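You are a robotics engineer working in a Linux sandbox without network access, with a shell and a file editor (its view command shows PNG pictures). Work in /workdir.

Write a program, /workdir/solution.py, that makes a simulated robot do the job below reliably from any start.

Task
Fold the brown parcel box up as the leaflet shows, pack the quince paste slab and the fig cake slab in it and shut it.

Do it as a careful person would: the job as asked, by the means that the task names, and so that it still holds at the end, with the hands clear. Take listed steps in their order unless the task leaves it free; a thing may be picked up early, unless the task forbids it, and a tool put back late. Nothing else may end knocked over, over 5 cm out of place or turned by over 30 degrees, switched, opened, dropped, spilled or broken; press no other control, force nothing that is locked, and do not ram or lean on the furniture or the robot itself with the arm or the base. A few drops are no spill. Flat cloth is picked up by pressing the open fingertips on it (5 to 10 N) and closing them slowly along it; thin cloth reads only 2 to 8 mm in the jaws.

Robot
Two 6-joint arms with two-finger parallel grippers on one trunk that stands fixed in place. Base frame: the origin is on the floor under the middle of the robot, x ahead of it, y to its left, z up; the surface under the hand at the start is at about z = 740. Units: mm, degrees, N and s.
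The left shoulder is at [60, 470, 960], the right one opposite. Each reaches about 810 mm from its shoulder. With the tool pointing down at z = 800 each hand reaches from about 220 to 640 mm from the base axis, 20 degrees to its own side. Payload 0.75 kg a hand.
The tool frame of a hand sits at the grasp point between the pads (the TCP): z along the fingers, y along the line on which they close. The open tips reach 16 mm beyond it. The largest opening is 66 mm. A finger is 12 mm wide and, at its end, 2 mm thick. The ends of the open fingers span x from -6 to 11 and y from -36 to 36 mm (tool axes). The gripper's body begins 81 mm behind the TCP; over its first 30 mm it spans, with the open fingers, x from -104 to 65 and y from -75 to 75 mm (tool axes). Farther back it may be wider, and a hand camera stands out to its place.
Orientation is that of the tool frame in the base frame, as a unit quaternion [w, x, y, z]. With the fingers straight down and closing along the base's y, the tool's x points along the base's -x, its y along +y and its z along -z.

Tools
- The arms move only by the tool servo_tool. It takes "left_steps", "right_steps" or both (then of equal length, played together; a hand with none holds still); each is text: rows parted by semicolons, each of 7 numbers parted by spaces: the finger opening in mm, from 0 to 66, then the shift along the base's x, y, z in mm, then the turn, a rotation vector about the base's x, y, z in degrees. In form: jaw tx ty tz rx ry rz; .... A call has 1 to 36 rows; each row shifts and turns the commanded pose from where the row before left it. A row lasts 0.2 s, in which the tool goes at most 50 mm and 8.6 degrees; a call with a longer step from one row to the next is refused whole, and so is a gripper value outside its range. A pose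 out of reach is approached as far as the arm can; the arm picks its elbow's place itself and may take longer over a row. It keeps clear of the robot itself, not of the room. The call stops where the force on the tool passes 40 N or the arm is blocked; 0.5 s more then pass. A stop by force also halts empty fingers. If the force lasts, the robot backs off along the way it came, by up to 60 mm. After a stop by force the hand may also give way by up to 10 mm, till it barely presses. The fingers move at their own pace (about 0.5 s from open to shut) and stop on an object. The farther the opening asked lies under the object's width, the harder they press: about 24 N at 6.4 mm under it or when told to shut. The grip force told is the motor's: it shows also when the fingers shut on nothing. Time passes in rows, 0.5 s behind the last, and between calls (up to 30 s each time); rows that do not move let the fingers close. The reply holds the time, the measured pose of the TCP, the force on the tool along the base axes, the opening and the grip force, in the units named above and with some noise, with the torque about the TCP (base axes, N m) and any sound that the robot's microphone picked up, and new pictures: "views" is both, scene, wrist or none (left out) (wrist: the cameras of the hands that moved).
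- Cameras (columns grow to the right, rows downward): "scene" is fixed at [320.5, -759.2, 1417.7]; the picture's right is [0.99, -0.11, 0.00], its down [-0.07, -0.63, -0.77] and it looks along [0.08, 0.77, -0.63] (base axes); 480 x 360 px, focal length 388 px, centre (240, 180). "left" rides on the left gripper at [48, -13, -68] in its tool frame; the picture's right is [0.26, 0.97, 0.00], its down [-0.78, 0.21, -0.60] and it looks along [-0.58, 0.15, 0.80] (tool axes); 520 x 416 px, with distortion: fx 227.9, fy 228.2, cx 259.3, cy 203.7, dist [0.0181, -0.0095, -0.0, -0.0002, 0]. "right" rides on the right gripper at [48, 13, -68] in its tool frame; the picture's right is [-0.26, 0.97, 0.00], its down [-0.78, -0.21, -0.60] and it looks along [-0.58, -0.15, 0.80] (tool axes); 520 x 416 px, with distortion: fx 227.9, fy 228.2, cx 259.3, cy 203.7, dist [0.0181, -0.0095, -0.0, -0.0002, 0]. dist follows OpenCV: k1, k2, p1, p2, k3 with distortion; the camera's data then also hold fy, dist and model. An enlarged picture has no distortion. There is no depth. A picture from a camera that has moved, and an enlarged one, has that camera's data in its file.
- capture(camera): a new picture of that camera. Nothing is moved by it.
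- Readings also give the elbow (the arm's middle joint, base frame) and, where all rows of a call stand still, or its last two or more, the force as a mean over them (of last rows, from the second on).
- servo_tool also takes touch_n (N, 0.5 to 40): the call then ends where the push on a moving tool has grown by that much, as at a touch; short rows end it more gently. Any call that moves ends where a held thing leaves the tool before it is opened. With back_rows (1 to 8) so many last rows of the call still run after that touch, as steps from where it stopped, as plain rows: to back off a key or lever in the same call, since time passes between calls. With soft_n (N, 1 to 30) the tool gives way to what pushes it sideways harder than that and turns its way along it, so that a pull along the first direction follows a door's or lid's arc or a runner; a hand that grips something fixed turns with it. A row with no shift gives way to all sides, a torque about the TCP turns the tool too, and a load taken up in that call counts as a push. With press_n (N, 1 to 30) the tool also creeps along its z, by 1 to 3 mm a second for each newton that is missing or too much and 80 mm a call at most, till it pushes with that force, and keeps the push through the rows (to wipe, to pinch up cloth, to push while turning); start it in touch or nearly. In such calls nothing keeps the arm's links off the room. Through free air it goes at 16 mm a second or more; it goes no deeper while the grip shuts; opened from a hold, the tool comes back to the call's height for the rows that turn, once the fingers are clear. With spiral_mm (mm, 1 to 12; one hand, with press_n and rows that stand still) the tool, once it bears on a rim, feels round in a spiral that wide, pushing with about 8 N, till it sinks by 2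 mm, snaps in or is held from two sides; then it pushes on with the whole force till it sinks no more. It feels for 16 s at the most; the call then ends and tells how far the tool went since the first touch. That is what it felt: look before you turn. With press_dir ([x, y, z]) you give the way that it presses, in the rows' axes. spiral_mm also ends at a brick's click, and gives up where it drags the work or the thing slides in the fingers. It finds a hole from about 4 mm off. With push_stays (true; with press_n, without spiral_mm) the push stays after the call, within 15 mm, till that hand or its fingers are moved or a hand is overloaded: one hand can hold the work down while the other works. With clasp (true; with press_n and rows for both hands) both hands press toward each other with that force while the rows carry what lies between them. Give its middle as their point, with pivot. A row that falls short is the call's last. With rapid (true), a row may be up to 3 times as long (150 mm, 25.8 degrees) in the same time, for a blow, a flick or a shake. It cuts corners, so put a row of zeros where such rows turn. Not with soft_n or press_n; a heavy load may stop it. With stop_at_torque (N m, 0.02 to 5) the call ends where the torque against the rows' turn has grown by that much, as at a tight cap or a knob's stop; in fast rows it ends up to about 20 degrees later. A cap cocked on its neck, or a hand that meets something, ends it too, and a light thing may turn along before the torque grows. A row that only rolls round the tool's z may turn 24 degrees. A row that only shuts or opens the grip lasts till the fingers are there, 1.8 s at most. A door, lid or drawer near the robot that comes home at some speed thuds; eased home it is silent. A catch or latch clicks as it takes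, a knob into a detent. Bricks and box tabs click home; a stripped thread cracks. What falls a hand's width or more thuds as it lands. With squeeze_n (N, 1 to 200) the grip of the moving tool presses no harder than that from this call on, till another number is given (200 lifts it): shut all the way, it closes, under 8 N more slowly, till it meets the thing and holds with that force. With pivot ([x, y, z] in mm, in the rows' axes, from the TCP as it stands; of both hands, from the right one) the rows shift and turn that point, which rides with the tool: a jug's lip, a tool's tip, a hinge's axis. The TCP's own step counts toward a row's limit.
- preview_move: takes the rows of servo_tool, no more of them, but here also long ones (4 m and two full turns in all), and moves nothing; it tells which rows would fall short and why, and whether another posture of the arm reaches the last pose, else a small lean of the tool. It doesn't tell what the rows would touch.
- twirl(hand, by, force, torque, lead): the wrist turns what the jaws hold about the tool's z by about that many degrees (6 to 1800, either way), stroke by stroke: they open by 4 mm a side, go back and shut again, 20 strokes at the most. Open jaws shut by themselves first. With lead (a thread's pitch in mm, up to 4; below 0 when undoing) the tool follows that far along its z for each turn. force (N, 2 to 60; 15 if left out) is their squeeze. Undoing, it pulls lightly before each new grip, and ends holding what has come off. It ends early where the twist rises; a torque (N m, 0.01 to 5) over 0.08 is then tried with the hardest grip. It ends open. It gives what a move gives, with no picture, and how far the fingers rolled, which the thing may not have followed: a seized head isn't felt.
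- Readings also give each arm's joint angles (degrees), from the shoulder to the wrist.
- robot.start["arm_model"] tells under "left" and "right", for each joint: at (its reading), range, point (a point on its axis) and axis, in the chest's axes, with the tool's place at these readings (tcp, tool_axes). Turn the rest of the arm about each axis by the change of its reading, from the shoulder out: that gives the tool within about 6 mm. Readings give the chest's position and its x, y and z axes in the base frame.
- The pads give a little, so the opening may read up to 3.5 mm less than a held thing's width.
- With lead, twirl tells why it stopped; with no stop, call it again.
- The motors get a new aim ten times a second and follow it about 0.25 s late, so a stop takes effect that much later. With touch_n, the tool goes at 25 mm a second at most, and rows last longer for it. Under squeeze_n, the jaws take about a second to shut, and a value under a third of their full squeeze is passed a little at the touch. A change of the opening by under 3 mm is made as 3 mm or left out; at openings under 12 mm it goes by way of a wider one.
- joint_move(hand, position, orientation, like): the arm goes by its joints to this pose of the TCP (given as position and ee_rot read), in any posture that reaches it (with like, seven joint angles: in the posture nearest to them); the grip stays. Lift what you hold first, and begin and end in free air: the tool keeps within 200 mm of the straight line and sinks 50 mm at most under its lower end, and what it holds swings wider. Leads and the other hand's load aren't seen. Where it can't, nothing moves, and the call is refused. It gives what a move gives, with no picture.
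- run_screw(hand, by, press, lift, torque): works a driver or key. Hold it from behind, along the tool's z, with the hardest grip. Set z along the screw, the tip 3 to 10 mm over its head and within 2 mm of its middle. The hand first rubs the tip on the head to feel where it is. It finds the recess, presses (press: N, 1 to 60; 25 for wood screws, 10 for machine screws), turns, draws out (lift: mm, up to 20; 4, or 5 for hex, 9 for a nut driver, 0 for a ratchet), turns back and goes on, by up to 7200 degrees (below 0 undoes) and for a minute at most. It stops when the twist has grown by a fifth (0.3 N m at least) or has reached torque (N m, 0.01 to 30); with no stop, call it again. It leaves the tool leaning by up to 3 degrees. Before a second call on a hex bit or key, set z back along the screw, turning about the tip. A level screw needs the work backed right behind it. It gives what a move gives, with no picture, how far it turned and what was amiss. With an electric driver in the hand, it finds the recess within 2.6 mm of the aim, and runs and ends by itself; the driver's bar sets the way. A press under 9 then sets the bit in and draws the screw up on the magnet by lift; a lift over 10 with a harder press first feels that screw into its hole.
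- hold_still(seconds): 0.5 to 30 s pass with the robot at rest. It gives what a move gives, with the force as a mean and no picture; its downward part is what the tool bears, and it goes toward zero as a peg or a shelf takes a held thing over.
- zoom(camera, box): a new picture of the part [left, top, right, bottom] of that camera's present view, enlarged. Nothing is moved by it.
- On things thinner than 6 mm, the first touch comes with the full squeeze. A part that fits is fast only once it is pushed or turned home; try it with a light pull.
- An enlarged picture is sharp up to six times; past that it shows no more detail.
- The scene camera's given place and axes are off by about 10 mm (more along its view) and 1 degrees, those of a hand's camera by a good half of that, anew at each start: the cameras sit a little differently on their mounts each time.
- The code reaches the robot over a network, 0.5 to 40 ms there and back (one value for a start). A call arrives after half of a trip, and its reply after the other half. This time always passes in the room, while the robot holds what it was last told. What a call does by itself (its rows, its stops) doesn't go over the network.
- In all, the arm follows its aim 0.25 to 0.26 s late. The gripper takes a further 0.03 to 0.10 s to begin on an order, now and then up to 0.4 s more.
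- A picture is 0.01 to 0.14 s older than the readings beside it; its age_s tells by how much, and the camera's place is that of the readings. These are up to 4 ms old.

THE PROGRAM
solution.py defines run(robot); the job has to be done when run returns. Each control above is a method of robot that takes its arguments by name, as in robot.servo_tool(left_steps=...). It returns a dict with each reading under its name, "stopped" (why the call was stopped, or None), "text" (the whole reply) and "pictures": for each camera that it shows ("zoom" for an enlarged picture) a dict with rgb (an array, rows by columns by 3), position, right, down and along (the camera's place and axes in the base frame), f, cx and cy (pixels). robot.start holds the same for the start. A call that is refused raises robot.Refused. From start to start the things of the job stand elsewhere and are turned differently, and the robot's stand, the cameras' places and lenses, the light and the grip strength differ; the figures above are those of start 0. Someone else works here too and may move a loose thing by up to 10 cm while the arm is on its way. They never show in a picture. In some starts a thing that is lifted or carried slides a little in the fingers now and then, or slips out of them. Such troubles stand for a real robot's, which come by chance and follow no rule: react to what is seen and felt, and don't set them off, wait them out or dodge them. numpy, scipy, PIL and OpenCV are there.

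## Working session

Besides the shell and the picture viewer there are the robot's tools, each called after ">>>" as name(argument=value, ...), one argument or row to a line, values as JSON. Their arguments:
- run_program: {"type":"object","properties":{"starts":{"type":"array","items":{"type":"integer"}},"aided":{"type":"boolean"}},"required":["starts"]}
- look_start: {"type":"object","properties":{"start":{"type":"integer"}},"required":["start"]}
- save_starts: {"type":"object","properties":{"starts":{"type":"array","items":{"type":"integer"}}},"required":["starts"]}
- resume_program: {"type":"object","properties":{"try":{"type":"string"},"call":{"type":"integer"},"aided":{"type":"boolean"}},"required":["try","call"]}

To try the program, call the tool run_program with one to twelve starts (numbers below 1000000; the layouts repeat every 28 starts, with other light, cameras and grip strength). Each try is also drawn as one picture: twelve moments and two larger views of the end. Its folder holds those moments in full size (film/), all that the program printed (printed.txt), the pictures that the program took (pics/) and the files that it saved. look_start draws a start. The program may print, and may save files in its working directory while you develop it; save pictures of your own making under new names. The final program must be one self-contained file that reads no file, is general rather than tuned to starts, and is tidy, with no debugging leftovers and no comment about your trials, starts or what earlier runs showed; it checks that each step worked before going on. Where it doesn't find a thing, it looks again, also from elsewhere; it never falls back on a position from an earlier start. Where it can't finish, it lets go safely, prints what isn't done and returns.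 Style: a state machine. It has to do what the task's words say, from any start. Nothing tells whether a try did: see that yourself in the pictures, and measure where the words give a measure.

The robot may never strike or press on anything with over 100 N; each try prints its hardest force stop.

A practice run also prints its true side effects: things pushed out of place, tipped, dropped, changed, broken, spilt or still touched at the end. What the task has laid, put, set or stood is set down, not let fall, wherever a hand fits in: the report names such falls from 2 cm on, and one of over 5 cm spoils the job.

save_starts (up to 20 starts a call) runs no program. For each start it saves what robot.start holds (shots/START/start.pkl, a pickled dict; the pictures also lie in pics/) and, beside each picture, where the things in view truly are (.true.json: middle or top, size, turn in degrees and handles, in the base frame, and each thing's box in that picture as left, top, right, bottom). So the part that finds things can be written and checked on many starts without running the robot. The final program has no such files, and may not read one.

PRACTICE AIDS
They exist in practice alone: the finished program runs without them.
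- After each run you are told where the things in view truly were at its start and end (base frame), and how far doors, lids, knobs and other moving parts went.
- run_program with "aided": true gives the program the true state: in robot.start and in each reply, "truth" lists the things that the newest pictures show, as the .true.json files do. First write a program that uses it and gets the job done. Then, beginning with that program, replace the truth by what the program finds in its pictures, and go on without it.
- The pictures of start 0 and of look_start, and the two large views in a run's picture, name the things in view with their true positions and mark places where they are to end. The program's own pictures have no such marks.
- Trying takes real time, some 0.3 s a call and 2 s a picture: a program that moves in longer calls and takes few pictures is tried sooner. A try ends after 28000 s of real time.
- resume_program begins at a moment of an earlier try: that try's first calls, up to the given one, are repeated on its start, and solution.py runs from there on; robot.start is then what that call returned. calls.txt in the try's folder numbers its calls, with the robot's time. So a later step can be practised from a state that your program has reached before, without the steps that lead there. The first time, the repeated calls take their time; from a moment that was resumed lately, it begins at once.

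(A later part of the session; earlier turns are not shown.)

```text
truly, parts that move: brown parcel box left outer wall turns from 90 (shut) to 0 (open) degrees: -0 at the start, -0 to 90.4 on the way, 89.6 at the end; brown parcel box right wall top turns from 90 (shut) to 0 (open) degrees: 0 at the start, -0.5 to 98.8 on the way, 82.4 at the end; brown parcel box right inner wall turns from 90 (shut) to 0 (open) degrees: 0 at the start, -0.1 to 109.7 on the way, 96.9 at the end; brown parcel box right outer wall turns from 90 (shut) to 0 (open) degrees: -0 at the start, -3.9 to 90.4 on the way, 89.6 at the end; brown parcel box left wall top turns from 90 (shut) to 0 (open) degrees: 0 at the start, 0 to 98.2 on the way, 93.8 at the end; brown parcel box left back ear turns from 90 (shut) to 0 (open) degrees: 0 at the start, 0 to 172 on the way, 89.5 at the end; brown parcel box right back ear turns from 90 (shut) to 0 (open) degrees: 0 at the start, 0 to 172 on the way, 89.5 at the end; brown parcel box left front ear turns from 90 (shut) to 0 (open) degrees: -0 at the start, -21.4 to 172 on the way, 89.6 at the end
The box is folded, packed and shut.

start 64: the program ran to its end; ended at 756 s after 432 calls; force stops 0; side effects: none; picture: runs/114_start64/film.png
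truly, at the start (base frame, mm): brown parcel box middle [342.0, -113.0, 741.0], turned -110.0 degrees; quince paste slab middle [324.0, 272.0, 750.0], turned -46.0 degrees; brown parcel box inside top [345.0, -114.0, 743.0], turned -110.0 degrees; fig cake slab middle [534.0, -354.0, 750.0], turned -57.0 degrees; brown parcel box left wall top middle [398.0, 44.0, 741.0], turned to 0.0 degrees (shut 90.0, open 0.0); brown parcel box left outer wall middle [386.0, 11.0, 741.0], turned to -0.0 degrees (shut 90.0, open 0.0); brown parcel box left front ear middle [300.0, 30.0, 741.0], turned to -0.0 degrees (shut 90.0, open 0.0); brown parcel box left inner wall middle [410.0, 78.0, 741.0], turned to 0.0 degrees (shut 90.0, open 0.0); brown parcel box right back ear middle [383.0, -255.0, 741.0], turned to 0.0 degrees (shut 90.0, open 0.0); brown parcel box right lid wing middle [470.0, -277.0, 741.0], turned to 0.0 degrees (shut 90.0, open 0.0); brown parcel box left back ear middle [465.0, -29.0, 741.0], turned to 0.0 degrees (shut 90.0, open 0.0); brown parcel box front wall middle [258.0, -82.0, 741.0], turned to 0.0 degrees (shut 90.0, open 0.0); brown parcel box right outer wall middle [297.0, -236.0, 741.0], turned to -0.0 degrees (shut 90.0, open 0.0); brown parcel box right wall top middle [285.0, -269.0, 741.0], turned to 0.0 degrees (shut 90.0, open 0.0); brown parcel box right inner wall middle [273.0, -303.0, 741.0], turned to 0.0 degrees (shut 90.0, open 0.0); brown parcel box back wall middle [426.0, -143.0, 741.0], turned to -0.0 degrees (shut 90.0, open 0.0)
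truly, at the end (base frame, mm): brown parcel box left wall top middle [349.0, -18.0, 806.0], turned to 93.8 degrees (shut 90.0, open 0.0); brown parcel box right wall top middle [351.0, -209.0, 807.0], turned to 81.0 degrees (shut 90.0, open 0.0); brown parcel box left outer wall middle [349.0, -15.0, 774.0], turned to 89.6 degrees (shut 90.0, open 0.0); brown parcel box right outer wall middle [351.0, -212.0, 774.0], turned to 89.6 degrees (shut 90.0, open 0.0); brown parcel box left inner wall middle [349.0, -22.0, 774.0], turned to 85.5 degrees (shut 90.0, open 0.0); brown parcel box right inner wall middle [351.0, -205.0, 776.0], turned to 98.3 degrees (shut 90.0, open 0.0); brown parcel box left lid wing middle [351.0, -30.0, 780.0], turned to 98.8 degrees (shut 90.0, open 0.0); brown parcel box right lid wing middle [352.0, -199.0, 780.0], turned to 94.0 degrees (shut 90.0, open 0.0); brown parcel box lid middle [350.0, -114.0, 804.0], turned to 91.4 degrees (shut 90.0, open 0.0); brown parcel box front wall middle [293.0, -114.0, 774.0], turned to 89.3 degrees (shut 90.0, open 0.0); brown parcel box tuck flap middle [296.0, -114.0, 773.0], turned to 88.2 degrees (shut 90.0, open 0.0); brown parcel box back wall middle [406.0, -113.0, 774.0], turned to 91.0 degrees (shut 90.0, open 0.0)
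truly, parts that move: brown parcel box left wall top turns from 90 (shut) to 0 (open) degrees: 0 at the start, 0 to 98.2 on the way, 93.8 at the end; brown parcel box left outer wall turns from 90 (shut) to 0 (open) degrees: -0 at the start, -0 to 90.5 on the way, 89.6 at the end; brown parcel box left front ear turns from 90 (shut) to 0 (open) degrees: -0 at the start, -22 to 172 on the way, 89.5 at the end; brown parcel box left inner wall turns from 90 (shut) to 0 (open) degrees: 0 at the start, 0 to 109.8 on the way, 85.5 at the end; brown parcel box right back ear turns from 90 (shut) to 0 (open) degrees: 0 at the start, 0 to 172 on the way, 89.5 at the end; brown parcel box right lid wing turns from 90 (shut) to 0 (open) degrees: 0 at the start, -0.8 to 172 on the way, 94 at the end; brown parcel box left back ear turns from 90 (shut) to 0 (open) degrees: 0 at the start, 0 to 172 on the way, 89.5 at the end; brown parcel box front wall turns from 90 (shut) to 0 (open) degrees: 0 at the start, 0 to 145.4 on the way, 89.3 at the end
fig cake slab packed: the fig cake slab is not in the fingers
The box is folded, packed and shut.

start 65: the program ran to its end; ended at 727 s after 412 calls; force stops 0; side effects: none; picture: runs/114_start65/film.png
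truly, at the start (base frame, mm): brown parcel box middle [317.0, -82.0, 741.0], turned -59.0 degrees; quince paste slab middle [500.0, 290.0, 750.0], turned 91.0 degrees; brown parcel box inside top [321.0, -80.0, 743.0], turned -59.0 degrees; fig cake slab middle [474.0, -324.0, 750.0], turned 59.0 degrees; brown parcel box left back ear middle [330.0, 66.0, 741.0], turned to 0.0 degrees (shut 90.0, open 0.0); brown parcel box left lid wing middle [411.0, 104.0, 741.0], turned to 0.0 degrees (shut 90.0, open 0.0); brown parcel box right inner wall middle [422.0, -255.0, 741.0], turned to 0.0 degrees (shut 90.0, open 0.0); brown parcel box left wall top middle [231.0, 61.0, 741.0], turned to 0.0 degrees (shut 90.0, open 0.0); brown parcel box left outer wall middle [250.0, 30.0, 741.0], turned to -0.0 degrees (shut 90.0, open 0.0); brown parcel box right wall top middle [404.0, -225.0, 741.0], turned to 0.0 degrees (shut 90.0, open 0.0); brown parcel box left inner wall middle [213.0, 91.0, 741.0], turned to 0.0 degrees (shut 90.0, open 0.0); brown parcel box right outer wall middle [385.0, -194.0, 741.0], turned to -0.0 degrees (shut 90.0, open 0.0); brown parcel box back wall middle [394.0, -36.0, 741.0], turned to -0.0 degrees (shut 90.0, open 0.0); brown parcel box lid middle [468.0, 9.0, 741.0], turned to -0.0 degrees (shut 90.0, open 0.0); brown parcel box right front ear middle [304.0, -230.0, 741.0], turned to -0.0 degrees (shut 90.0, open 0.0); brown parcel box right back ear middle [454.0, -139.0, 741.0], turned to 0.0 degrees (shut 90.0, open 0.0)
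truly, at the end (base frame, mm): brown parcel box left wall top middle [320.0, -25.0, 806.0], turned to 94.7 degrees (shut 90.0, open 0.0); brown parcel box right wall top middle [340.0, -214.0, 806.0], turned to 94.7 degrees (shut 90.0, open 0.0); brown parcel box left outer wall middle [320.0, -22.0, 774.0], turned to 89.6 degrees (shut 90.0, open 0.0); brown parcel box right outer wall middle [340.0, -218.0, 774.0], turned to 89.6 degrees (shut 90.0, open 0.0); brown parcel box left inner wall middle [320.0, -29.0, 774.0], turned to 84.7 degrees (shut 90.0, open 0.0); brown parcel box left lid wing middle [323.0, -37.0, 781.0], turned to 99.9 degrees (shut 90.0, open 0.0); brown parcel box right lid wing middle [340.0, -205.0, 780.0], turned to 91.9 degrees (shut 90.0, open 0.0); brown parcel box right inner wall middle [339.0, -211.0, 774.0], turned to 84.6 degrees (shut 90.0, open 0.0); brown parcel box lid middle [330.0, -120.0, 804.0], turned to 91.4 degrees (shut 90.0, open 0.0); brown parcel box front wall middle [273.0, -126.0, 774.0], turned to 89.3 degrees (shut 90.0, open 0.0); brown parcel box tuck flap middle [276.0, -125.0, 773.0], turned to 88.2 degrees (shut 90.0, open 0.0); brown parcel box back wall middle [385.0, -114.0, 774.0], turned to 91.0 degrees (shut 90.0, open 0.0); leaflet middle [728.0, -27.0, 873.0], turned -81.0 degrees
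truly, parts that move: brown parcel box left back ear turns from 90 (shut) to 0 (open) degrees: 0 at the start, 0 to 172 on the way, 89.5 at the end; brown parcel box left lid wing turns from 90 (shut) to 0 (open) degrees: 0 at the start, -0.8 to 172 on the way, 99.9 at the end; brown parcel box right inner wall turns from 90 (shut) to 0 (open) degrees: 0 at the start, 0 to 107.6 on the way, 84.6 at the end; brown parcel box left wall top turns from 90 (shut) to 0 (open) degrees: 0 at the start, 0 to 98.3 on the way, 94.7 at the end; brown parcel box left outer wall turns from 90 (shut) to 0 (open) degrees: -0 at the start, -0 to 90.4 on the way, 89.6 at the end; brown parcel box right wall top turns from 90 (shut) to 0 (open) degrees: 0 at the start, -0.4 to 98.4 on the way, 94.7 at the end; brown parcel box left inner wall turns from 90 (shut) to 0 (open) degrees: 0 at the start, -0.1 to 108.3 on the way, 84.7 at the end; brown parcel box right outer wall turns from 90 (shut) to 0 (open) degrees: -0 at the start, -3.5 to 90.4 on the way, 89.6 at the end
quince paste slab out of the way: the quince paste slab is not where it was
The box is folded, packed and shut.

start 66: the program ran to its end; ended at 679 s after 381 calls; force stops 0; side effects: none; picture: runs/114_start66/film.png
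truly, at the start (base frame, mm): brown parcel box middle [305.0, -57.0, 741.0], turned -114.0 degrees; quince paste slab middle [380.0, 377.0, 750.0], turned -146.0 degrees; brown parcel box inside top [309.0, -59.0, 743.0], turned -114.0 degrees; fig cake slab middle [490.0, -332.0, 750.0], turned -150.0 degrees; brown parcel box left wall top middle [373.0, 95.0, 741.0], turned to 0.0 degrees (shut 90.0, open 0.0); brown parcel box left inner wall middle [387.0, 128.0, 741.0], turned to 0.0 degrees (shut 90.0, open 0.0); brown parcel box left outer wall middle [358.0, 63.0, 741.0], turned to -0.0 degrees (shut 90.0, open 0.0); brown parcel box left front ear middle [273.0, 88.0, 741.0], turned to -0.0 degrees (shut 90.0, open 0.0); brown parcel box left back ear middle [434.0, 17.0, 741.0], turned to 0.0 degrees (shut 90.0, open 0.0); brown parcel box front wall middle [224.0, -22.0, 741.0], turned to 0.0 degrees (shut 90.0, open 0.0); brown parcel box right back ear middle [337.0, -202.0, 741.0], turned to 0.0 degrees (shut 90.0, open 0.0); brown parcel box right outer wall middle [252.0, -177.0, 741.0], turned to -0.0 degrees (shut 90.0, open 0.0); brown parcel box back wall middle [387.0, -93.0, 741.0], turned to -0.0 degrees (shut 90.0, open 0.0); brown parcel box right wall top middle [238.0, -210.0, 741.0], turned to 0.0 degrees (shut 90.0, open 0.0); brown parcel box right lid wing middle [422.0, -230.0, 741.0], turned to 0.0 degrees (shut 90.0, open 0.0); brown parcel box left lid wing middle [512.0, -27.0, 741.0], turned to 0.0 degrees (shut 90.0, open 0.0)
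truly, at the end (base frame, mm): brown parcel box right wall top middle [344.0, -216.0, 807.0], turned to 84.0 degrees (shut 90.0, open 0.0); brown parcel box left wall top middle [345.0, -26.0, 806.0], turned to 93.8 degrees (shut 90.0, open 0.0); brown parcel box right outer wall middle [344.0, -220.0, 774.0], turned to 89.6 degrees (shut 90.0, open 0.0); brown parcel box right lid wing middle [346.0, -207.0, 780.0], turned to 92.4 degrees (shut 90.0, open 0.0); brown parcel box left outer wall middle [345.0, -23.0, 774.0], turned to 89.6 degrees (shut 90.0, open 0.0); brown parcel box right inner wall middle [344.0, -213.0, 775.0], turned to 95.3 degrees (shut 90.0, open 0.0); brown parcel box left lid wing middle [346.0, -37.0, 780.0], turned to 97.2 degrees (shut 90.0, open 0.0); brown parcel box left inner wall middle [345.0, -30.0, 774.0], turned to 85.6 degrees (shut 90.0, open 0.0); brown parcel box lid middle [345.0, -121.0, 804.0], turned to 91.4 degrees (shut 90.0, open 0.0); brown parcel box front wall middle [288.0, -121.0, 774.0], turned to 89.3 degrees (shut 90.0, open 0.0); brown parcel box tuck flap middle [291.0, -121.0, 773.0], turned to 88.2 degrees (shut 90.0, open 0.0); brown parcel box back wall middle [400.0, -121.0, 774.0], turned to 91.0 degrees (shut 90.0, open 0.0); leaflet middle [733.0, 49.0, 873.0], turned -70.0 degrees
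truly, parts that move: brown parcel box left wall top turns from 90 (shut) to 0 (open) degrees: 0 at the start, 0 to 98 on the way, 93.8 at the end; brown parcel box left inner wall turns from 90 (shut) to 0 (open) degrees: 0 at the start, -0.1 to 106.8 on the way, 85.6 at the end; brown parcel box left outer wall turns from 90 (shut) to 0 (open) degrees: -0 at the start, -0 to 90.4 on the way, 89.6 at the end; brown parcel box left front ear turns from 90 (shut) to 0 (open) degrees: -0 at the start, -18 to 172 on the way, 89.5 at the end; brown parcel box left back ear turns from 90 (shut) to 0 (open) degrees: 0 at the start, 0 to 172 on the way, 89.5 at the end; brown parcel box front wall turns from 90 (shut) to 0 (open) degrees: 0 at the start, 0 to 144.1 on the way, 89.3 at the end; brown parcel box right back ear turns from 90 (shut) to 0 (open) degrees: 0 at the start, 0 to 172 on the way, 89.5 at the end; brown parcel box right outer wall turns from 90 (shut) to 0 (open) degrees: -0 at the start, -2.7 to 90.4 on the way, 89.6 at the end
The box is folded, packed and shut.

start 67: the program ran to its end; ended at 746 s after 417 calls; force stops 0; side effects: none; picture: runs/114_start67/film.png
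truly, at the start (base frame, mm): brown parcel box middle [333.0, -14.0, 741.0], turned -62.0 degrees; quince paste slab middle [578.0, 254.0, 750.0], turned 175.0 degrees; brown parcel box inside top [337.0, -13.0, 743.0], turned -62.0 degrees; fig cake slab middle [482.0, -347.0, 750.0], turned -5.0 degrees; brown parcel box right front ear middle [311.0, -161.0, 741.0], turned to -0.0 degrees (shut 90.0, open 0.0); brown parcel box right outer wall middle [394.0, -130.0, 741.0], turned to -0.0 degrees (shut 90.0, open 0.0); brown parcel box right wall top middle [411.0, -162.0, 741.0], turned to 0.0 degrees (shut 90.0, open 0.0); brown parcel box right inner wall middle [427.0, -193.0, 741.0], turned to 0.0 degrees (shut 90.0, open 0.0); brown parcel box front wall middle [254.0, -56.0, 741.0], turned to 0.0 degrees (shut 90.0, open 0.0); brown parcel box right back ear middle [466.0, -80.0, 741.0], turned to 0.0 degrees (shut 90.0, open 0.0); brown parcel box back wall middle [412.0, 27.0, 741.0], turned to -0.0 degrees (shut 90.0, open 0.0); worm cooler middle [332.0, 1045.0, 788.0], turned -90.0 degrees; brown parcel box left front ear middle [200.0, 51.0, 741.0], turned to -0.0 degrees (shut 90.0, open 0.0); brown parcel box right lid wing middle [541.0, -31.0, 741.0], turned to 0.0 degrees (shut 90.0, open 0.0); brown parcel box left outer wall middle [272.0, 101.0, 741.0], turned to -0.0 degrees (shut 90.0, open 0.0); swan neck pipe middle [530.0, 1099.0, 820.0], turned -90.0 degrees
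truly, at the end (base frame, mm): brown parcel box left wall top middle [336.0, -25.0, 806.0], turned to 93.8 degrees (shut 90.0, open 0.0); brown parcel box right wall top middle [345.0, -215.0, 807.0], turned to 83.6 degrees (shut 90.0, open 0.0); brown parcel box left outer wall middle [336.0, -21.0, 774.0], turned to 89.6 degrees (shut 90.0, open 0.0); brown parcel box right outer wall middle [345.0, -218.0, 774.0], turned to 89.6 degrees (shut 90.0, open 0.0); brown parcel box left lid wing middle [338.0, -36.0, 780.0], turned to 98.7 degrees (shut 90.0, open 0.0); brown parcel box left inner wall middle [336.0, -28.0, 774.0], turned to 85.5 degrees (shut 90.0, open 0.0); brown parcel box right lid wing middle [346.0, -205.0, 780.0], turned to 93.8 degrees (shut 90.0, open 0.0); brown parcel box right inner wall middle [345.0, -211.0, 775.0], turned to 95.7 degrees (shut 90.0, open 0.0); brown parcel box lid middle [341.0, -120.0, 804.0], turned to 91.2 degrees (shut 90.0, open 0.0); brown parcel box front wall middle [284.0, -122.0, 774.0], turned to 89.2 degrees (shut 90.0, open 0.0); brown parcel box tuck flap middle [287.0, -122.0, 773.0], turned to 88.4 degrees (shut 90.0, open 0.0); brown parcel box back wall middle [396.0, -117.0, 774.0], turned to 91.2 degrees (shut 90.0, open 0.0)
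truly, parts that move: brown parcel box right front ear turns from 90 (shut) to 0 (open) degrees: -0 at the start, -18.9 to 172 on the way, 89.5 at the end; brown parcel box right outer wall turns from 90 (shut) to 0 (open) degrees: -0 at the start, -2.2 to 90.4 on the way, 89.6 at the end; brown parcel box right wall top turns from 90 (shut) to 0 (open) degrees: 0 at the start, 0 to 98.7 on the way, 83.6 at the end; brown parcel box right inner wall turns from 90 (shut) to 0 (open) degrees: 0 at the start, 0 to 107.8 on the way, 95.7 at the end; brown parcel box front wall turns from 90 (shut) to 0 (open) degrees: 0 at the start, 0 to 144.1 on the way, 89.2 at the end; brown parcel box right back ear turns from 90 (shut) to 0 (open) degrees: 0 at the start, 0 to 172 on the way, 89.5 at the end; brown parcel box back wall turns from 90 (shut) to 0 (open) degrees: -0 at the start, -0 to 92.4 on the way, 91.2 at the end; brown parcel box left front ear turns from 90 (shut) to 0 (open) degrees: -0 at the start, -18.9 to 172 on the way, 89.5 at the end
quince paste slab packed: the quince paste slab is not in the fingers
The box is folded, packed and shut.

start 68: the program ran to its end; ended at 735 s after 413 calls; force stops 0; side effects: none; picture: runs/114_start68/film.png
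truly, at the start (base frame, mm): brown parcel box middle [345.0, -56.0, 741.0], turned -87.0 degrees; quince paste slab middle [302.0, 256.0, 750.0], turned -84.0 degrees; brown parcel box inside top [349.0, -56.0, 743.0], turned -87.0 degrees; fig cake slab middle [535.0, -302.0, 750.0], turned -32.0 degrees; brown parcel box right inner wall middle [355.0, -258.0, 741.0], turned to 0.0 degrees (shut 90.0, open 0.0); brown parcel box right wall top middle [354.0, -223.0, 741.0], turned to 0.0 degrees (shut 90.0, open 0.0); brown parcel box right back ear middle [439.0, -172.0, 741.0], turned to 0.0 degrees (shut 90.0, open 0.0); brown parcel box right outer wall middle [352.0, -187.0, 741.0], turned to -0.0 degrees (shut 90.0, open 0.0); brown parcel box right lid wing middle [527.0, -158.0, 741.0], turned to 0.0 degrees (shut 90.0, open 0.0); brown parcel box left outer wall middle [339.0, 74.0, 741.0], turned to -0.0 degrees (shut 90.0, open 0.0); brown parcel box left wall top middle [337.0, 110.0, 741.0], turned to 0.0 degrees (shut 90.0, open 0.0); brown parcel box left inner wall middle [335.0, 145.0, 741.0], turned to 0.0 degrees (shut 90.0, open 0.0); brown parcel box left back ear middle [427.0, 68.0, 741.0], turned to 0.0 degrees (shut 90.0, open 0.0); brown parcel box left front ear middle [252.0, 59.0, 741.0], turned to -0.0 degrees (shut 90.0, open 0.0); brown parcel box right front ear middle [264.0, -181.0, 741.0], turned to -0.0 degrees (shut 90.0, open 0.0); brown parcel box back wall middle [434.0, -52.0, 741.0], turned to -0.0 degrees (shut 90.0, open 0.0)
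truly, at the end (base frame, mm): brown parcel box left wall top middle [329.0, -25.0, 806.0], turned to 93.8 degrees (shut 90.0, open 0.0); brown parcel box right wall top middle [330.0, -215.0, 807.0], turned to 81.9 degrees (shut 90.0, open 0.0); brown parcel box left outer wall middle [329.0, -21.0, 774.0], turned to 89.6 degrees (shut 90.0, open 0.0); brown parcel box left lid wing middle [330.0, -37.0, 780.0], turned to 99.4 degrees (shut 90.0, open 0.0); brown parcel box left inner wall middle [329.0, -29.0, 774.0], turned to 85.6 degrees (shut 90.0, open 0.0); brown parcel box right outer wall middle [330.0, -218.0, 774.0], turned to 89.6 degrees (shut 90.0, open 0.0); brown parcel box right lid wing middle [331.0, -205.0, 780.0], turned to 94.1 degrees (shut 90.0, open 0.0); brown parcel box right inner wall middle [330.0, -211.0, 775.0], turned to 97.4 degrees (shut 90.0, open 0.0); brown parcel box lid middle [330.0, -120.0, 804.0], turned to 91.2 degrees (shut 90.0, open 0.0); brown parcel box front wall middle [272.0, -120.0, 774.0], turned to 89.2 degrees (shut 90.0, open 0.0); brown parcel box tuck flap middle [275.0, -120.0, 773.0], turned to 88.4 degrees (shut 90.0, open 0.0); brown parcel box back wall middle [385.0, -120.0, 774.0], turned to 91.2 degrees (shut 90.0, open 0.0)
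truly, parts that move: brown parcel box right inner wall turns from 90 (shut) to 0 (open) degrees: 0 at the start, 0 to 109.4 on the way, 97.4 at the end; brown parcel box right wall top turns from 90 (shut) to 0 (open) degrees: 0 at the start, -0.4 to 98.4 on the way, 81.9 at the end; brown parcel box right back ear turns from 90 (shut) to 0 (open) degrees: 0 at the start, 0 to 172 on the way, 89.5 at the end; brown parcel box right outer wall turns from 90 (shut) to 0 (open) degrees: -0 at the start, -3.3 to 90.4 on the way, 89.6 at the end; brown parcel box right lid wing turns from 90 (shut) to 0 (open) degrees: 0 at the start, -0.5 to 172 on the way, 94.1 at the end; brown parcel box left outer wall turns from 90 (shut) to 0 (open) degrees: -0 at the start, -0 to 90.4 on the way, 89.6 at the end; brown parcel box left wall top turns from 90 (shut) to 0 (open) degrees: 0 at the start, 0 to 98.3 on the way, 93.8 at the end; brown parcel box left inner wall turns from 90 (shut) to 0 (open) degrees: 0 at the start, 0 to 110.2 on the way, 85.6 at the end
quince paste slab packed: the quince paste slab is not in the fingers
The box is folded, packed and shut.

start 69: the program ran to its end; ended at 683 s after 387 calls; force stops 1, the hardest at 41 N; side effects: none; picture: runs/114_start69/film.png
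truly, at the start (base frame, mm): brown parcel box middle [275.0, -82.0, 741.0], turned -109.0 degrees; quince paste slab middle [425.0, 229.0, 750.0], turned 79.0 degrees; brown parcel box inside top [279.0, -84.0, 743.0], turned -109.0 degrees; fig cake slab middle [348.0, -394.0, 750.0], turned -91.0 degrees; brown parcel box left outer wall middle [317.0, 41.0, 741.0], turned to -0.0 degrees (shut 90.0, open 0.0); brown parcel box left back ear middle [397.0, 3.0, 741.0], turned to 0.0 degrees (shut 90.0, open 0.0); brown parcel box left wall top middle [329.0, 75.0, 741.0], turned to 0.0 degrees (shut 90.0, open 0.0); brown parcel box left inner wall middle [340.0, 109.0, 741.0], turned to 0.0 degrees (shut 90.0, open 0.0); brown parcel box left front ear middle [231.0, 59.0, 741.0], turned to -0.0 degrees (shut 90.0, open 0.0); brown parcel box back wall middle [359.0, -111.0, 741.0], turned to -0.0 degrees (shut 90.0, open 0.0); brown parcel box left lid wing middle [478.0, -35.0, 741.0], turned to 0.0 degrees (shut 90.0, open 0.0); brown parcel box front wall middle [191.0, -54.0, 741.0], turned to 0.0 degrees (shut 90.0, open 0.0); brown parcel box lid middle [442.0, -140.0, 741.0], turned to -0.0 degrees (shut 90.0, open 0.0); brown parcel box right lid wing middle [406.0, -245.0, 741.0], turned to 0.0 degrees (shut 90.0, open 0.0); brown parcel box right back ear middle [319.0, -224.0, 741.0], turned to 0.0 degrees (shut 90.0, open 0.0); brown parcel box tuck flap middle [521.0, -167.0, 741.0], turned to -0.0 degrees (shut 90.0, open 0.0)
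truly, at the end (base frame, mm): brown parcel box right wall top middle [341.0, -220.0, 807.0], turned to 81.7 degrees (shut 90.0, open 0.0); brown parcel box left wall top middle [333.0, -29.0, 806.0], turned to 93.8 degrees (shut 90.0, open 0.0); brown parcel box right outer wall middle [342.0, -223.0, 774.0], turned to 89.6 degrees (shut 90.0, open 0.0); brown parcel box left outer wall middle [333.0, -26.0, 774.0], turned to 89.6 degrees (shut 90.0, open 0.0); brown parcel box right lid wing middle [342.0, -211.0, 780.0], turned to 91.8 degrees (shut 90.0, open 0.0); brown parcel box right inner wall middle [341.0, -216.0, 776.0], turned to 97.6 degrees (shut 90.0, open 0.0); brown parcel box left inner wall middle [334.0, -33.0, 774.0], turned to 85.6 degrees (shut 90.0, open 0.0); brown parcel box left lid wing middle [335.0, -42.0, 781.0], turned to 100.4 degrees (shut 90.0, open 0.0); brown parcel box lid middle [338.0, -124.0, 804.0], turned to 91.5 degrees (shut 90.0, open 0.0); brown parcel box front wall middle [281.0, -127.0, 774.0], turned to 89.3 degrees (shut 90.0, open 0.0); brown parcel box tuck flap middle [284.0, -127.0, 773.0], turned to 88.1 degrees (shut 90.0, open 0.0); brown parcel box back wall middle [393.0, -122.0, 774.0], turned to 90.9 degrees (shut 90.0, open 0.0)
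truly, parts that move: brown parcel box left outer wall turns from 90 (shut) to 0 (open) degrees: -0 at the start, -0 to 90.4 on the way, 89.6 at the end; brown parcel box left back ear turns from 90 (shut) to 0 (open) degrees: 0 at the start, 0 to 172 on the way, 89.5 at the end; brown parcel box left wall top turns from 90 (shut) to 0 (open) degrees: 0 at the start, 0 to 98.2 on the way, 93.8 at the end; brown parcel box left inner wall turns from 90 (shut) to 0 (open) degrees: 0 at the start, 0 to 110 on the way, 85.6 at the end; brown parcel box left front ear turns from 90 (shut) to 0 (open) degrees: -0 at the start, -22 to 172 on the way, 89.6 at the end; brown parcel box back wall turns from 90 (shut) to 0 (open) degrees: -0 at the start, -0 to 92.4 on the way, 90.9 at the end; brown parcel box left lid wing turns from 90 (shut) to 0 (open) degrees: 0 at the start, 0 to 172 on the way, 100.4 at the end; brown parcel box front wall turns from 90 (shut) to 0 (open) degrees: 0 at the start, 0 to 145.5 on the way, 89.3 at the end
left back ear in: stopped in row 31 (right hand): the force on the tool passed its limit at 41 N (the readings are from after the stop); the commanded pose is now the measured one
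The box is folded, packed and shut.

start 70: the program ran to its end; ended at 703 s after 394 calls; force stops 0; side effects: none; picture: runs/114_start70/film.png
truly, at the start (base frame, mm): brown parcel box middle [333.0, 41.0, 741.0], turned -126.0 degrees; quince paste slab middle [299.0, 424.0, 750.0], turned 17.0 degrees; brown parcel box inside top [336.0, 39.0, 743.0], turned -126.0 degrees; fig cake slab middle [493.0, -353.0, 750.0], turned -94.0 degrees; brown parcel box right back ear middle [332.0, -107.0, 741.0], turned to 0.0 degrees (shut 90.0, open 0.0); brown parcel box back wall middle [405.0, -12.0, 741.0], turned to -0.0 degrees (shut 90.0, open 0.0); brown parcel box right outer wall middle [255.0, -64.0, 741.0], turned to -0.0 degrees (shut 90.0, open 0.0); brown parcel box left front ear middle [333.0, 190.0, 741.0], turned to -0.0 degrees (shut 90.0, open 0.0); brown parcel box right lid wing middle [410.0, -153.0, 741.0], turned to 0.0 degrees (shut 90.0, open 0.0); brown parcel box left outer wall middle [411.0, 147.0, 741.0], turned to -0.0 degrees (shut 90.0, open 0.0); brown parcel box left wall top middle [432.0, 176.0, 741.0], turned to 0.0 degrees (shut 90.0, open 0.0); brown parcel box right wall top middle [234.0, -93.0, 741.0], turned to 0.0 degrees (shut 90.0, open 0.0); brown parcel box left inner wall middle [453.0, 204.0, 741.0], turned to 0.0 degrees (shut 90.0, open 0.0); brown parcel box lid middle [475.0, -63.0, 741.0], turned to -0.0 degrees (shut 90.0, open 0.0); brown parcel box right inner wall middle [213.0, -122.0, 741.0], turned to 0.0 degrees (shut 90.0, open 0.0); brown parcel box right front ear middle [191.0, -4.0, 741.0], turned to -0.0 degrees (shut 90.0, open 0.0)
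truly, at the end (base frame, mm): brown parcel box left wall top middle [340.0, -25.0, 806.0], turned to 93.8 degrees (shut 90.0, open 0.0); brown parcel box right wall top middle [343.0, -216.0, 807.0], turned to 81.2 degrees (shut 90.0, open 0.0); brown parcel box left outer wall middle [340.0, -22.0, 774.0], turned to 89.6 degrees (shut 90.0, open 0.0); brown parcel box right outer wall middle [343.0, -219.0, 774.0], turned to 89.6 degrees (shut 90.0, open 0.0); brown parcel box left inner wall middle [340.0, -29.0, 774.0], turned to 85.6 degrees (shut 90.0, open 0.0); brown parcel box left lid wing middle [341.0, -38.0, 781.0], turned to 100.5 degrees (shut 90.0, open 0.0); brown parcel box right inner wall middle [343.0, -212.0, 776.0], turned to 98.1 degrees (shut 90.0, open 0.0); brown parcel box right lid wing middle [344.0, -206.0, 780.0], turned to 94.3 degrees (shut 90.0, open 0.0); brown parcel box lid middle [342.0, -121.0, 804.0], turned to 91.3 degrees (shut 90.0, open 0.0); brown parcel box front wall middle [284.0, -121.0, 774.0], turned to 89.3 degrees (shut 90.0, open 0.0); brown parcel box tuck flap middle [287.0, -121.0, 773.0], turned to 88.3 degrees (shut 90.0, open 0.0); brown parcel box back wall middle [397.0, -120.0, 774.0], turned to 91.1 degrees (shut 90.0, open 0.0)
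truly, parts that move: brown parcel box right back ear turns from 90 (shut) to 0 (open) degrees: 0 at the start, 0 to 172 on the way, 89.5 at the end; brown parcel box back wall turns from 90 (shut) to 0 (open) degrees: -0 at the start, -0 to 92.4 on the way, 91.1 at the end; brown parcel box right outer wall turns from 90 (shut) to 0 (open) degrees: -0 at the start, -3.1 to 90.4 on the way, 89.6 at the end; brown parcel box left front ear turns from 90 (shut) to 0 (open) degrees: -0 at the start, -22.8 to 172 on the way, 89.5 at the end; brown parcel box right lid wing turns from 90 (shut) to 0 (open) degrees: 0 at the start, -0.8 to 172 on the way, 94.3 at the end; brown parcel box left outer wall turns from 90 (shut) to 0 (open) degrees: -0 at the start, -0 to 90.4 on the way, 89.6 at the end; brown parcel box left wall top turns from 90 (shut) to 0 (open) degrees: 0 at the start, 0 to 98.5 on the way, 93.8 at the end; brown parcel box right wall top turns from 90 (shut) to 0 (open) degrees: 0 at the start, -0.2 to 98.4 on the way, 81.2 at the end
The box is folded, packed and shut.

start 71: the program ran to its end; ended at 725 s after 413 calls; force stops 0; side effects: none; picture: runs/114_start71/film.png
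truly, at the start (base frame, mm): brown parcel box middle [339.0, 7.0, 741.0], turned -101.0 degrees; quince paste slab middle [324.0, 304.0, 750.0], turned 50.0 degrees; brown parcel box inside top [343.0, 6.0, 743.0], turned -101.0 degrees; fig cake slab middle [468.0, -222.0, 750.0], turned 16.0 degrees; brown parcel box right outer wall middle [314.0, -121.0, 741.0], turned to -0.0 degrees (shut 90.0, open 0.0); brown parcel box right wall top middle [307.0, -157.0, 741.0], turned to 0.0 degrees (shut 90.0, open 0.0); brown parcel box right back ear middle [402.0, -128.0, 741.0], turned to 0.0 degrees (shut 90.0, open 0.0); brown parcel box right inner wall middle [300.0, -191.0, 741.0], turned to 0.0 degrees (shut 90.0, open 0.0); brown parcel box right front ear middle [230.0, -94.0, 741.0], turned to -0.0 degrees (shut 90.0, open 0.0); brown parcel box left inner wall middle [378.0, 205.0, 741.0], turned to 0.0 degrees (shut 90.0, open 0.0); brown parcel box left wall top middle [371.0, 171.0, 741.0], turned to 0.0 degrees (shut 90.0, open 0.0); brown parcel box left outer wall middle [364.0, 136.0, 741.0], turned to -0.0 degrees (shut 90.0, open 0.0); brown parcel box back wall middle [427.0, -10.0, 741.0], turned to -0.0 degrees (shut 90.0, open 0.0); brown parcel box right lid wing middle [491.0, -136.0, 741.0], turned to 0.0 degrees (shut 90.0, open 0.0); brown parcel box left front ear middle [276.0, 142.0, 741.0], turned to -0.0 degrees (shut 90.0, open 0.0); brown parcel box front wall middle [252.0, 24.0, 741.0], turned to 0.0 degrees (shut 90.0, open 0.0)
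truly, at the end (base frame, mm): brown parcel box left wall top middle [346.0, -23.0, 806.0], turned to 94.8 degrees (shut 90.0, open 0.0); brown parcel box right wall top middle [356.0, -213.0, 807.0], turned to 86.1 degrees (shut 90.0, open 0.0); brown parcel box left outer wall middle [346.0, -20.0, 774.0], turned to 89.6 degrees (shut 90.0, open 0.0); brown parcel box right outer wall middle [356.0, -217.0, 774.0], turned to 89.6 degrees (shut 90.0, open 0.0); brown parcel box left lid wing middle [348.0, -35.0, 780.0], turned to 98.8 degrees (shut 90.0, open 0.0); brown parcel box left inner wall middle [347.0, -27.0, 774.0], turned to 84.5 degrees (shut 90.0, open 0.0); brown parcel box right lid wing middle [357.0, -203.0, 780.0], turned to 94.5 degrees (shut 90.0, open 0.0); brown parcel box right inner wall middle [356.0, -209.0, 775.0], turned to 93.3 degrees (shut 90.0, open 0.0); brown parcel box lid middle [352.0, -118.0, 804.0], turned to 91.5 degrees (shut 90.0, open 0.0); brown parcel box front wall middle [294.0, -121.0, 774.0], turned to 89.3 degrees (shut 90.0, open 0.0); brown parcel box tuck flap middle [298.0, -121.0, 773.0], turned to 88.1 degrees (shut 90.0, open 0.0); brown parcel box back wall middle [407.0, -115.0, 774.0], turned to 90.9 degrees (shut 90.0, open 0.0)
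truly, parts that move: brown parcel box right outer wall turns from 90 (shut) to 0 (open) degrees: -0 at the start, -2.6 to 90.4 on the way, 89.6 at the end; brown parcel box right wall top turns from 90 (shut) to 0 (open) degrees: 0 at the start, -0.2 to 99.1 on the way, 86.1 at the end; brown parcel box right back ear turns from 90 (shut) to 0 (open) degrees: 0 at the start, 0 to 172 on the way, 89.5 at the end; brown parcel box right inner wall turns from 90 (shut) to 0 (open) degrees: 0 at the start, 0 to 109.3 on the way, 93.3 at the end; brown parcel box right front ear turns from 90 (shut) to 0 (open) degrees: -0 at the start, -21.1 to 172 on the way, 89.5 at the end; brown parcel box left inner wall turns from 90 (shut) to 0 (open) degrees: 0 at the start, 0 to 105 on the way, 84.5 at the end; brown parcel box left wall top turns from 90 (shut) to 0 (open) degrees: 0 at the start, 0 to 98.4 on the way, 94.8 at the end; brown parcel box left outer wall turns from 90 (shut) to 0 (open) degrees: -0 at the start, -0 to 90.4 on the way, 89.6 at the end
The box is folded, packed and shut.

start 72: the program ran to its end; ended at 672 s after 381 calls; force stops 0; side effects: none; picture: runs/114_start72/film.png
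truly, at the start (base frame, mm): brown parcel box middle [330.0, -39.0, 741.0], turned -84.0 degrees; quince paste slab middle [471.0, 234.0, 750.0], turned -178.0 degrees; brown parcel box inside top [334.0, -39.0, 743.0], turned -84.0 degrees; fig cake slab middle [477.0, -388.0, 750.0], turned 106.0 degrees; brown parcel box left back ear middle [404.0, 90.0, 741.0], turned to 0.0 degrees (shut 90.0, open 0.0); brown parcel box left wall top middle [312.0, 127.0, 741.0], turned to 0.0 degrees (shut 90.0, open 0.0); brown parcel box left inner wall middle [309.0, 162.0, 741.0], turned to 0.0 degrees (shut 90.0, open 0.0); brown parcel box left outer wall middle [316.0, 91.0, 741.0], turned to -0.0 degrees (shut 90.0, open 0.0); brown parcel box left lid wing middle [494.0, 90.0, 741.0], turned to 0.0 degrees (shut 90.0, open 0.0); brown parcel box back wall middle [419.0, -30.0, 741.0], turned to -0.0 degrees (shut 90.0, open 0.0); brown parcel box left front ear middle [230.0, 71.0, 741.0], turned to -0.0 degrees (shut 90.0, open 0.0); brown parcel box lid middle [506.0, -20.0, 741.0], turned to -0.0 degrees (shut 90.0, open 0.0); brown parcel box right inner wall middle [352.0, -240.0, 741.0], turned to 0.0 degrees (shut 90.0, open 0.0); brown parcel box right wall top middle [348.0, -205.0, 741.0], turned to 0.0 degrees (shut 90.0, open 0.0); brown parcel box right outer wall middle [344.0, -169.0, 741.0], turned to -0.0 degrees (shut 90.0, open 0.0); brown parcel box right back ear middle [430.0, -149.0, 741.0], turned to 0.0 degrees (shut 90.0, open 0.0)
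truly, at the end (base frame, mm): brown parcel box right wall top middle [350.0, -214.0, 807.0], turned to 89.4 degrees (shut 90.0, open 0.0); brown parcel box left wall top middle [347.0, -23.0, 806.0], turned to 93.0 degrees (shut 90.0, open 0.0); brown parcel box right outer wall middle [350.0, -217.0, 774.0], turned to 89.6 degrees (shut 90.0, open 0.0); brown parcel box right lid wing middle [352.0, -204.0, 780.0], turned to 93.9 degrees (shut 90.0, open 0.0); brown parcel box right inner wall middle [350.0, -210.0, 775.0], turned to 90.0 degrees (shut 90.0, open 0.0); brown parcel box left outer wall middle [347.0, -20.0, 774.0], turned to 89.6 degrees (shut 90.0, open 0.0); brown parcel box left lid wing middle [349.0, -35.0, 780.0], turned to 98.4 degrees (shut 90.0, open 0.0); brown parcel box left inner wall middle [347.0, -27.0, 774.0], turned to 86.4 degrees (shut 90.0, open 0.0); brown parcel box lid middle [349.0, -119.0, 804.0], turned to 91.4 degrees (shut 90.0, open 0.0); brown parcel box front wall middle [292.0, -119.0, 774.0], turned to 89.3 degrees (shut 90.0, open 0.0); brown parcel box tuck flap middle [295.0, -119.0, 773.0], turned to 88.2 degrees (shut 90.0, open 0.0); brown parcel box back wall middle [405.0, -118.0, 774.0], turned to 91.0 degrees (shut 90.0, open 0.0)
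truly, parts that move: brown parcel box left back ear turns from 90 (shut) to 0 (open) degrees: 0 at the start, 0 to 172 on the way, 89.5 at the end; brown parcel box left wall top turns from 90 (shut) to 0 (open) degrees: 0 at the start, 0 to 98.5 on the way, 93 at the end; brown parcel box left inner wall turns from 90 (shut) to 0 (open) degrees: 0 at the start, 0 to 109.6 on the way, 86.4 at the end; brown parcel box left outer wall turns from 90 (shut) to 0 (open) degrees: -0 at the start, -0 to 90.4 on the way, 89.6 at the end; brown parcel box left lid wing turns from 90 (shut) to 0 (open) degrees: 0 at the start, -0.5 to 172 on the way, 98.4 at the end; brown parcel box back wall turns from 90 (shut) to 0 (open) degrees: -0 at the start, -0 to 92.4 on the way, 91 at the end; brown parcel box left front ear turns from 90 (shut) to 0 (open) degrees: -0 at the start, -23 to 172 on the way, 89.5 at the end; brown parcel box lid turns from 90 (shut) to 0 (open) degrees: -0 at the start, -1.7 to 91.4 on the way, 91.4 at the end
The box is folded, packed and shut.
```

```bash
cd /workdir && cp -r src src_114 && python3 tools/summ.py 114 | cut -c1-230; grep -h "fork\| 60 \|pressed" runs/114_*/log.txt | sed -E 's/ (li|lt|lw|ri|rt|rw|lfe|rfe|lbe|rbe|lo|ro|front|back)=[0-9]+//g; s/ +/ /g' | cut -c1-170; grep -h "HIGH" runs/114_*/log.txt | awk '{print $(NF-1),$NF}' | sort | uniq -c
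```

```text
59: bf qpso fcso lbei:90/90 rbei:90/90 bwc:27/26 bwc:39/39 fwc fwu:73/73 fei:92/94 lsl: rsl: qpsp fcsp wi:91/93 fb:61/56 ls:88/91
62: bf qpso fcso lbei:92/92 rbei:92/90 bwc:26/26 bwc:38/38 fwc fwu:72/72 fei:92/93 lsl: rsl: qpsp fcsp wi:92/94 fb:62/60 ls
63: bf qpso lbei:91/90 rbei:93/92 bwc:27/26 bwc:39/39 fwc fwu:73/74 fei:92/92 lsl: rsl: qpsp fcsp wi:91/93 fb:62/60 ls:85/91
64: bf qpso fcso lbei:90/90 rbei:91/90 bwc:26/26 bwc:38/38 fwc fwu:74/74 fei:92/92 lsl: rsl: qpsp fcsp <#318 the fig cake slab is not in the fingers> fcso fcsp wi:92/94 fb:61/52 ls:88/91
65: bf qpso <#16 the quince paste slab is not where it was> qpso fcso lbei:91/90 rbei:91/90 bwc:27/27 bwc:39/39 fwc fwu:73/73 fei:92/93 lsl: rsl: qpsp fcsp wi:91/92 fb:61/50 ls:88/91
66: bf fcso lbei:91/90 rbei:91/90 bwc:26/26 bwc:39/39 fwc fwu:73/73 fei:91/92 lsl: rsl: qpsp fcsp wi:92/92 fb:61/60 ls:86/91
67: bf qpso fcso lbei:91/90 rbei:90/90 bwc:27/27 bwc:39/39 fwc fwu:73/73 fei:92/92 lsl: rsl: qpsp <#294 the quince paste slab is not in the fingers> qpsp fcsp wi:92/94 fb:62/60 ls:87/91
68: bf qpso fcso lbei:91/90 rbei:91/90 bwc:27/27 bwc:40/39 fwc fwu:74/74 fei:92/92 lsl: rsl: qpsp <#289 the quince paste slab is not in the fingers> qpsp fcsp wi:91/94 fb:60/55 ls:87/91
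69: bf qpso lbei <#33 stopped in row 31 (right hand): the force on the tool passed its limit> lbei:90/90 rbei:91/91 bwc:27/27 bwc:38/38 fwc fwu:73/74 fei:92/90 lsl: rsl: qpsp fcsp wi:92/92 fb:62/60 ls:85/91
70: bf qpso lbei:90/90 rbei:91/90 bwc:26/26 bwc:39/39 fwc fwu:73/74 fei:92/95 lsl: rsl: qpsp fcsp wi:93/94 fb:62/60 ls:88/91
71: bf qpso fcso lbei:91/90 rbei:91/90 bwc:26/26 bwc:39/39 fwc fwu:73/73 fei:92/92 lsl: rsl: qpsp fcsp wi:92/94 fb:60/60 ls:85/91
72: bf qpso lbei:91/90 rbei:89/89 bwc:27/26 bwc:39/39 fwc fwu:74/74 fei:92/92 lsl: rsl: qpsp fcsp wi:92/94 fb:62/52 ls:87/91
#397 fork T[341,-113,741 y0 t0] flap=115 lid=5 q(9.0,31,1) f(3.0,-38,-2) l:e[ 0.6 0.3 -0.5]F[-3. 2. 20.] r:e[-3.8 -0.3 -2.9]F[ 4. 5. 10.]
#399 60 T[341,-113,741 y0 t0] lid=64 q(9.0,31,1) f(3.0,-39,-2) l:e[ 0.7 0.3 -0.3]F[-3. 2. 22.] r:e[-0.8 -3.7 -6.1]F[-1. 4. 5.]
#404 pressed T[342,-113,741 y1 t0] flap=88 lid=91 q(10.5,31,0) f(3.3,-39,-3) l:e[-0.7 0.8 -4.5]F[ 4. -5. -5.] r:e[-1.2 -4.8 -2.8]F[ 1. -3. 20.]
#396 fork T[344,-122,741 y1 t0] flap=115 lid=4 q(8.6,35,0) f(3.4,-37,-1) l:e[2.5 1.7 0.1]F[-0. 1. 21.] r:e[-3.3 -0.1 -1.8]F[7. 8. 4.]
#398 60 T[344,-122,741 y1 t0] lid=59 q(8.6,35,0) f(3.4,-37,-1) l:e[2.5 1.7 0.1]F[ 0. 1. 21.] r:e[-1. -3.7 -1.3]F[-2. 4. 5.]
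#401 pressed T[342,-122,741 y2 t0] flap=88 lid=91 q(9.2,34,0) f(3.7,-38,-2) l:e[ 1.2 1.2 -3.2]F[ 5. -6. -6.] r:e[-2.7 -6.9 -3.8]F[2. 2. 6.]
#375 fork T[337,-114,741 y0 t0] flap=115 lid=5 q(10.0,36,0) f(4.0,-35,-2) l:e[ 2.1 2.3 -1. ]F[-2. 3. 20.] r:e[-4.4 0.1 -3.2]F[5. 6. 7.]
#377 60 T[338,-114,741 y0 t0] flap=113 lid=65 q(10.0,35,1) f(4.0,-35,-2) l:e[ 1.8 2.2 -1. ]F[-1. 2. 22.] r:e[-0.7 -4. -6.5]F[-2. 3. 6.]
#382 pressed T[334,-114,741 y1 t0] flap=88 lid=91 q(9.6,36,1) f(4.4,-35,-2) r:e[-0.8 -4.6 -3.6]F[ 2. 0. 21.]
#420 fork T[350,-113,741 y0 t0] flap=115 lid=4 q(10.0,33,1) f(4.0,-37,-2) l:e[ 1.2 1.2 -0.1]F[-1. 2. 22.] r:e[-1.2 -1.5 -2.5]F[6. 8. 5.]
#422 60 T[350,-113,741 y0 t0] lid=59 q(10.0,33,1) f(4.0,-37,-2) l:e[ 1.2 1.3 -0.1]F[-2. 2. 23.] r:e[-1.3 -5.7 -0.7]F[-2. 1. 5.]
#427 pressed T[350,-114,741 y0 t0] flap=88 lid=91 q(9.0,34,1) f(4.0,-37,-2) r:e[-2.3 -4. -4.3]F[-2. -5. 19.]
#400 fork T[333,-120,741 y5 t0] flap=115 lid=2 q(6.0,35,1) f(2.9,-35,-2) l:e[-0.3 -2.1 0.2]F[-1. -0. 21.] r:e[-3.3 0.1 -1.4]F[6. 9. 6.]
#402 60 T[333,-120,741 y5 t0] lid=61 q(6.0,35,1) f(2.9,-35,-2) l:e[ 0.2 -1.9 0.2]F[-1. -0. 22.] r:e[-2.7 -4.6 -1.1]F[-3. 4. 6.]
#407 pressed T[330,-120,741 y6 t0] flap=88 lid=91 q(6.5,34,1) f(3.2,-37,-3) r:e[-0.7 -5.2 -2.4]F[-2. -4. 22.]
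#369 fork T[344,-120,741 y-1 t0] flap=115 lid=5 q(9.4,35,1) f(3.6,-37,-2) l:e[ 0. 1.4 -1.8]F[-2. 3. 23.] r:e[-3.4 -0.4 -4.4]F[5. 6. 9.]
#371 60 T[344,-120,741 y-1 t0] lid=65 q(9.4,35,1) f(3.6,-37,-2) l:e[-0.1 1.3 -1.8]F[-3. 2. 23.] r:e[-1.4 -4.3 -9.8]F[-2. 1. 6.]
#376 pressed T[345,-121,741 y0 t0] flap=88 lid=91 q(9.0,35,0) f(2.0,-37,-3) r:e[-1.1 -4.7 -4.3]F[ 0. -1. 18.]
#407 fork T[342,-119,741 y2 t0] flap=115 lid=5 q(10.1,33,0) f(3.8,-34,-2) l:e[-0.1 1.7 -1.9]F[-1. 1. 22.] r:e[-4. -1.1 -3.5]F[6. 7. 7.]
#409 60 T[342,-120,741 y2 t0] lid=60 q(10.2,34,0) f(3.8,-33,-2) l:e[-0.1 1.7 -2. ]F[-2. 2. 22.] r:e[-1.2 -4.8 -1.9]F[-3. 3. 6.]
#412 pressed T[341,-119,741 y3 t0] flap=88 lid=91 q(10.7,32,0) f(3.2,-34,-3) l:e[-1.3 0.7 -1.2]F[ 3. -6. -5.] r:e[-2.6 -7.9 -4.4]F[-1. -3. 12.]
#403 fork T[333,-120,741 y-1 t0] flap=115 lid=4 q(8.4,34,1) f(3.6,-34,0) l:e[-1. 1.7 -1.5]F[-1. 2. 19.] r:e[-2.2 -0.3 -1.8]F[5. 8. 4.]
#405 60 T[333,-120,741 y-1 t0] lid=60 q(8.4,34,1) f(3.6,-34,0) l:e[-1. 1.7 -1.5]F[-2. 2. 21.] r:e[-0.8 -4.9 -2. ]F[-1. 1. 5.]
#408 pressed T[329,-120,741 y0 t0] flap=88 lid=91 q(10.0,34,0) f(5.0,-35,-1) l:e[-0.8 0.8 0.5]F[ 4. -5. -5.] r:e[-1. -7.4 -3.3]F[ 4. 2. 10.]
#375 fork T[338,-123,741 y2 t0] flap=115 lid=6 q(8.3,36,1) f(0.8,-35,-3) l:e[0.2 1.5 0.4]F[-0. 1. 23.] r:e[-4. -0.3 -4.3]F[5. 7. 9.]
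#377 60 T[338,-123,741 y2 t0] flap=112 lid=66 q(8.3,36,1) f(1.8,-35,-3) l:e[0.2 1.5 0.4]F[-1. 2. 24.] r:e[-1.9 -3.4 -8.4]F[-1. 4. 6.]
#382 pressed T[337,-124,741 y2 t0] flap=88 lid=91 q(8.3,36,1) f(1.7,-36,-3) r:e[-1.5 -4.4 -3.3]F[-2. -5. 21.]
#382 fork T[342,-120,741 y0 t0] flap=115 lid=4 q(8.0,34,0) f(4.0,-37,-1) l:e[-0.1 1.8 -1.7]F[ 1. 2. 14.] r:e[-1.5 -0.4 -3.2]F[-3. -1. 3.]
#384 60 T[342,-120,741 y0 t0] lid=61 q(8.0,34,0) f(4.0,-37,-1) l:e[-0.1 1.8 -1.7]F[-0. 2. 12.] r:e[-0.3 -4.6 -3.9]F[-2. 2. 5.]
#389 pressed T[341,-121,741 y1 t0] flap=88 lid=91 q(8.6,34,-1) f(3.4,-36,-1) l:e[-0. 0. -0.]F[-1. 1. 1.] r:e[-0.9 -4.7 -4.9]F[ 1. -1. 16.]
#401 fork T[352,-119,741 y2 t0] flap=115 lid=4 q(9.1,32,1) f(2.8,-35,-1) l:e[-1.2 -0.1 -0.8]F[-0. 0. 19.] r:e[-2.7 -0.9 -3.4]F[6. 6. 7.]
#403 60 T[352,-119,741 y2 t0] lid=59 q(9.1,32,1) f(2.8,-35,-1) l:e[-1.1 -0.2 -0.8]F[-2. 0. 21.] r:e[ 0.6 -6. -1.3]F[-2. 2. 6.]
#408 pressed T[351,-118,741 y3 t0] flap=88 lid=92 q(9.7,32,0) f(3.1,-36,-1) r:e[-2.6 -4. -4. ]F[-1. -2. 19.]
#371 fork T[348,-117,741 y0 t0] flap=115 lid=5 q(9.0,34,0) f(1.0,-35,-3) l:e[ 1.6 5.1 -4.7]F[ 0. 4. 19.] r:e[-4.5 0.1 -3.3]F[ 4. 7. 10.]
#373 60 T[350,-119,741 y0 t0] lid=66 q(8.0,34,0) f(1.0,-34,-2) l:e[ 1.5 6. -8.7]F[ 1. 2. 16.] r:e[-1.3 -5.1 -9.5]F[-3. 2. 5.]
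#376 pressed T[349,-119,741 y1 t0] flap=88 lid=91 q(8.6,34,0) f(0.4,-35,-3) l:e[ 1.2 4. -0.1]F[ 3. -5. -5.] r:e[-0.9 -6.7 -4.6]F[ 1. -2. 24.]
      5 brace close_left
      1 drag bring
      1 fold_over fold_back_ear
      1 hold stand_front
      1 travel fold_over
```

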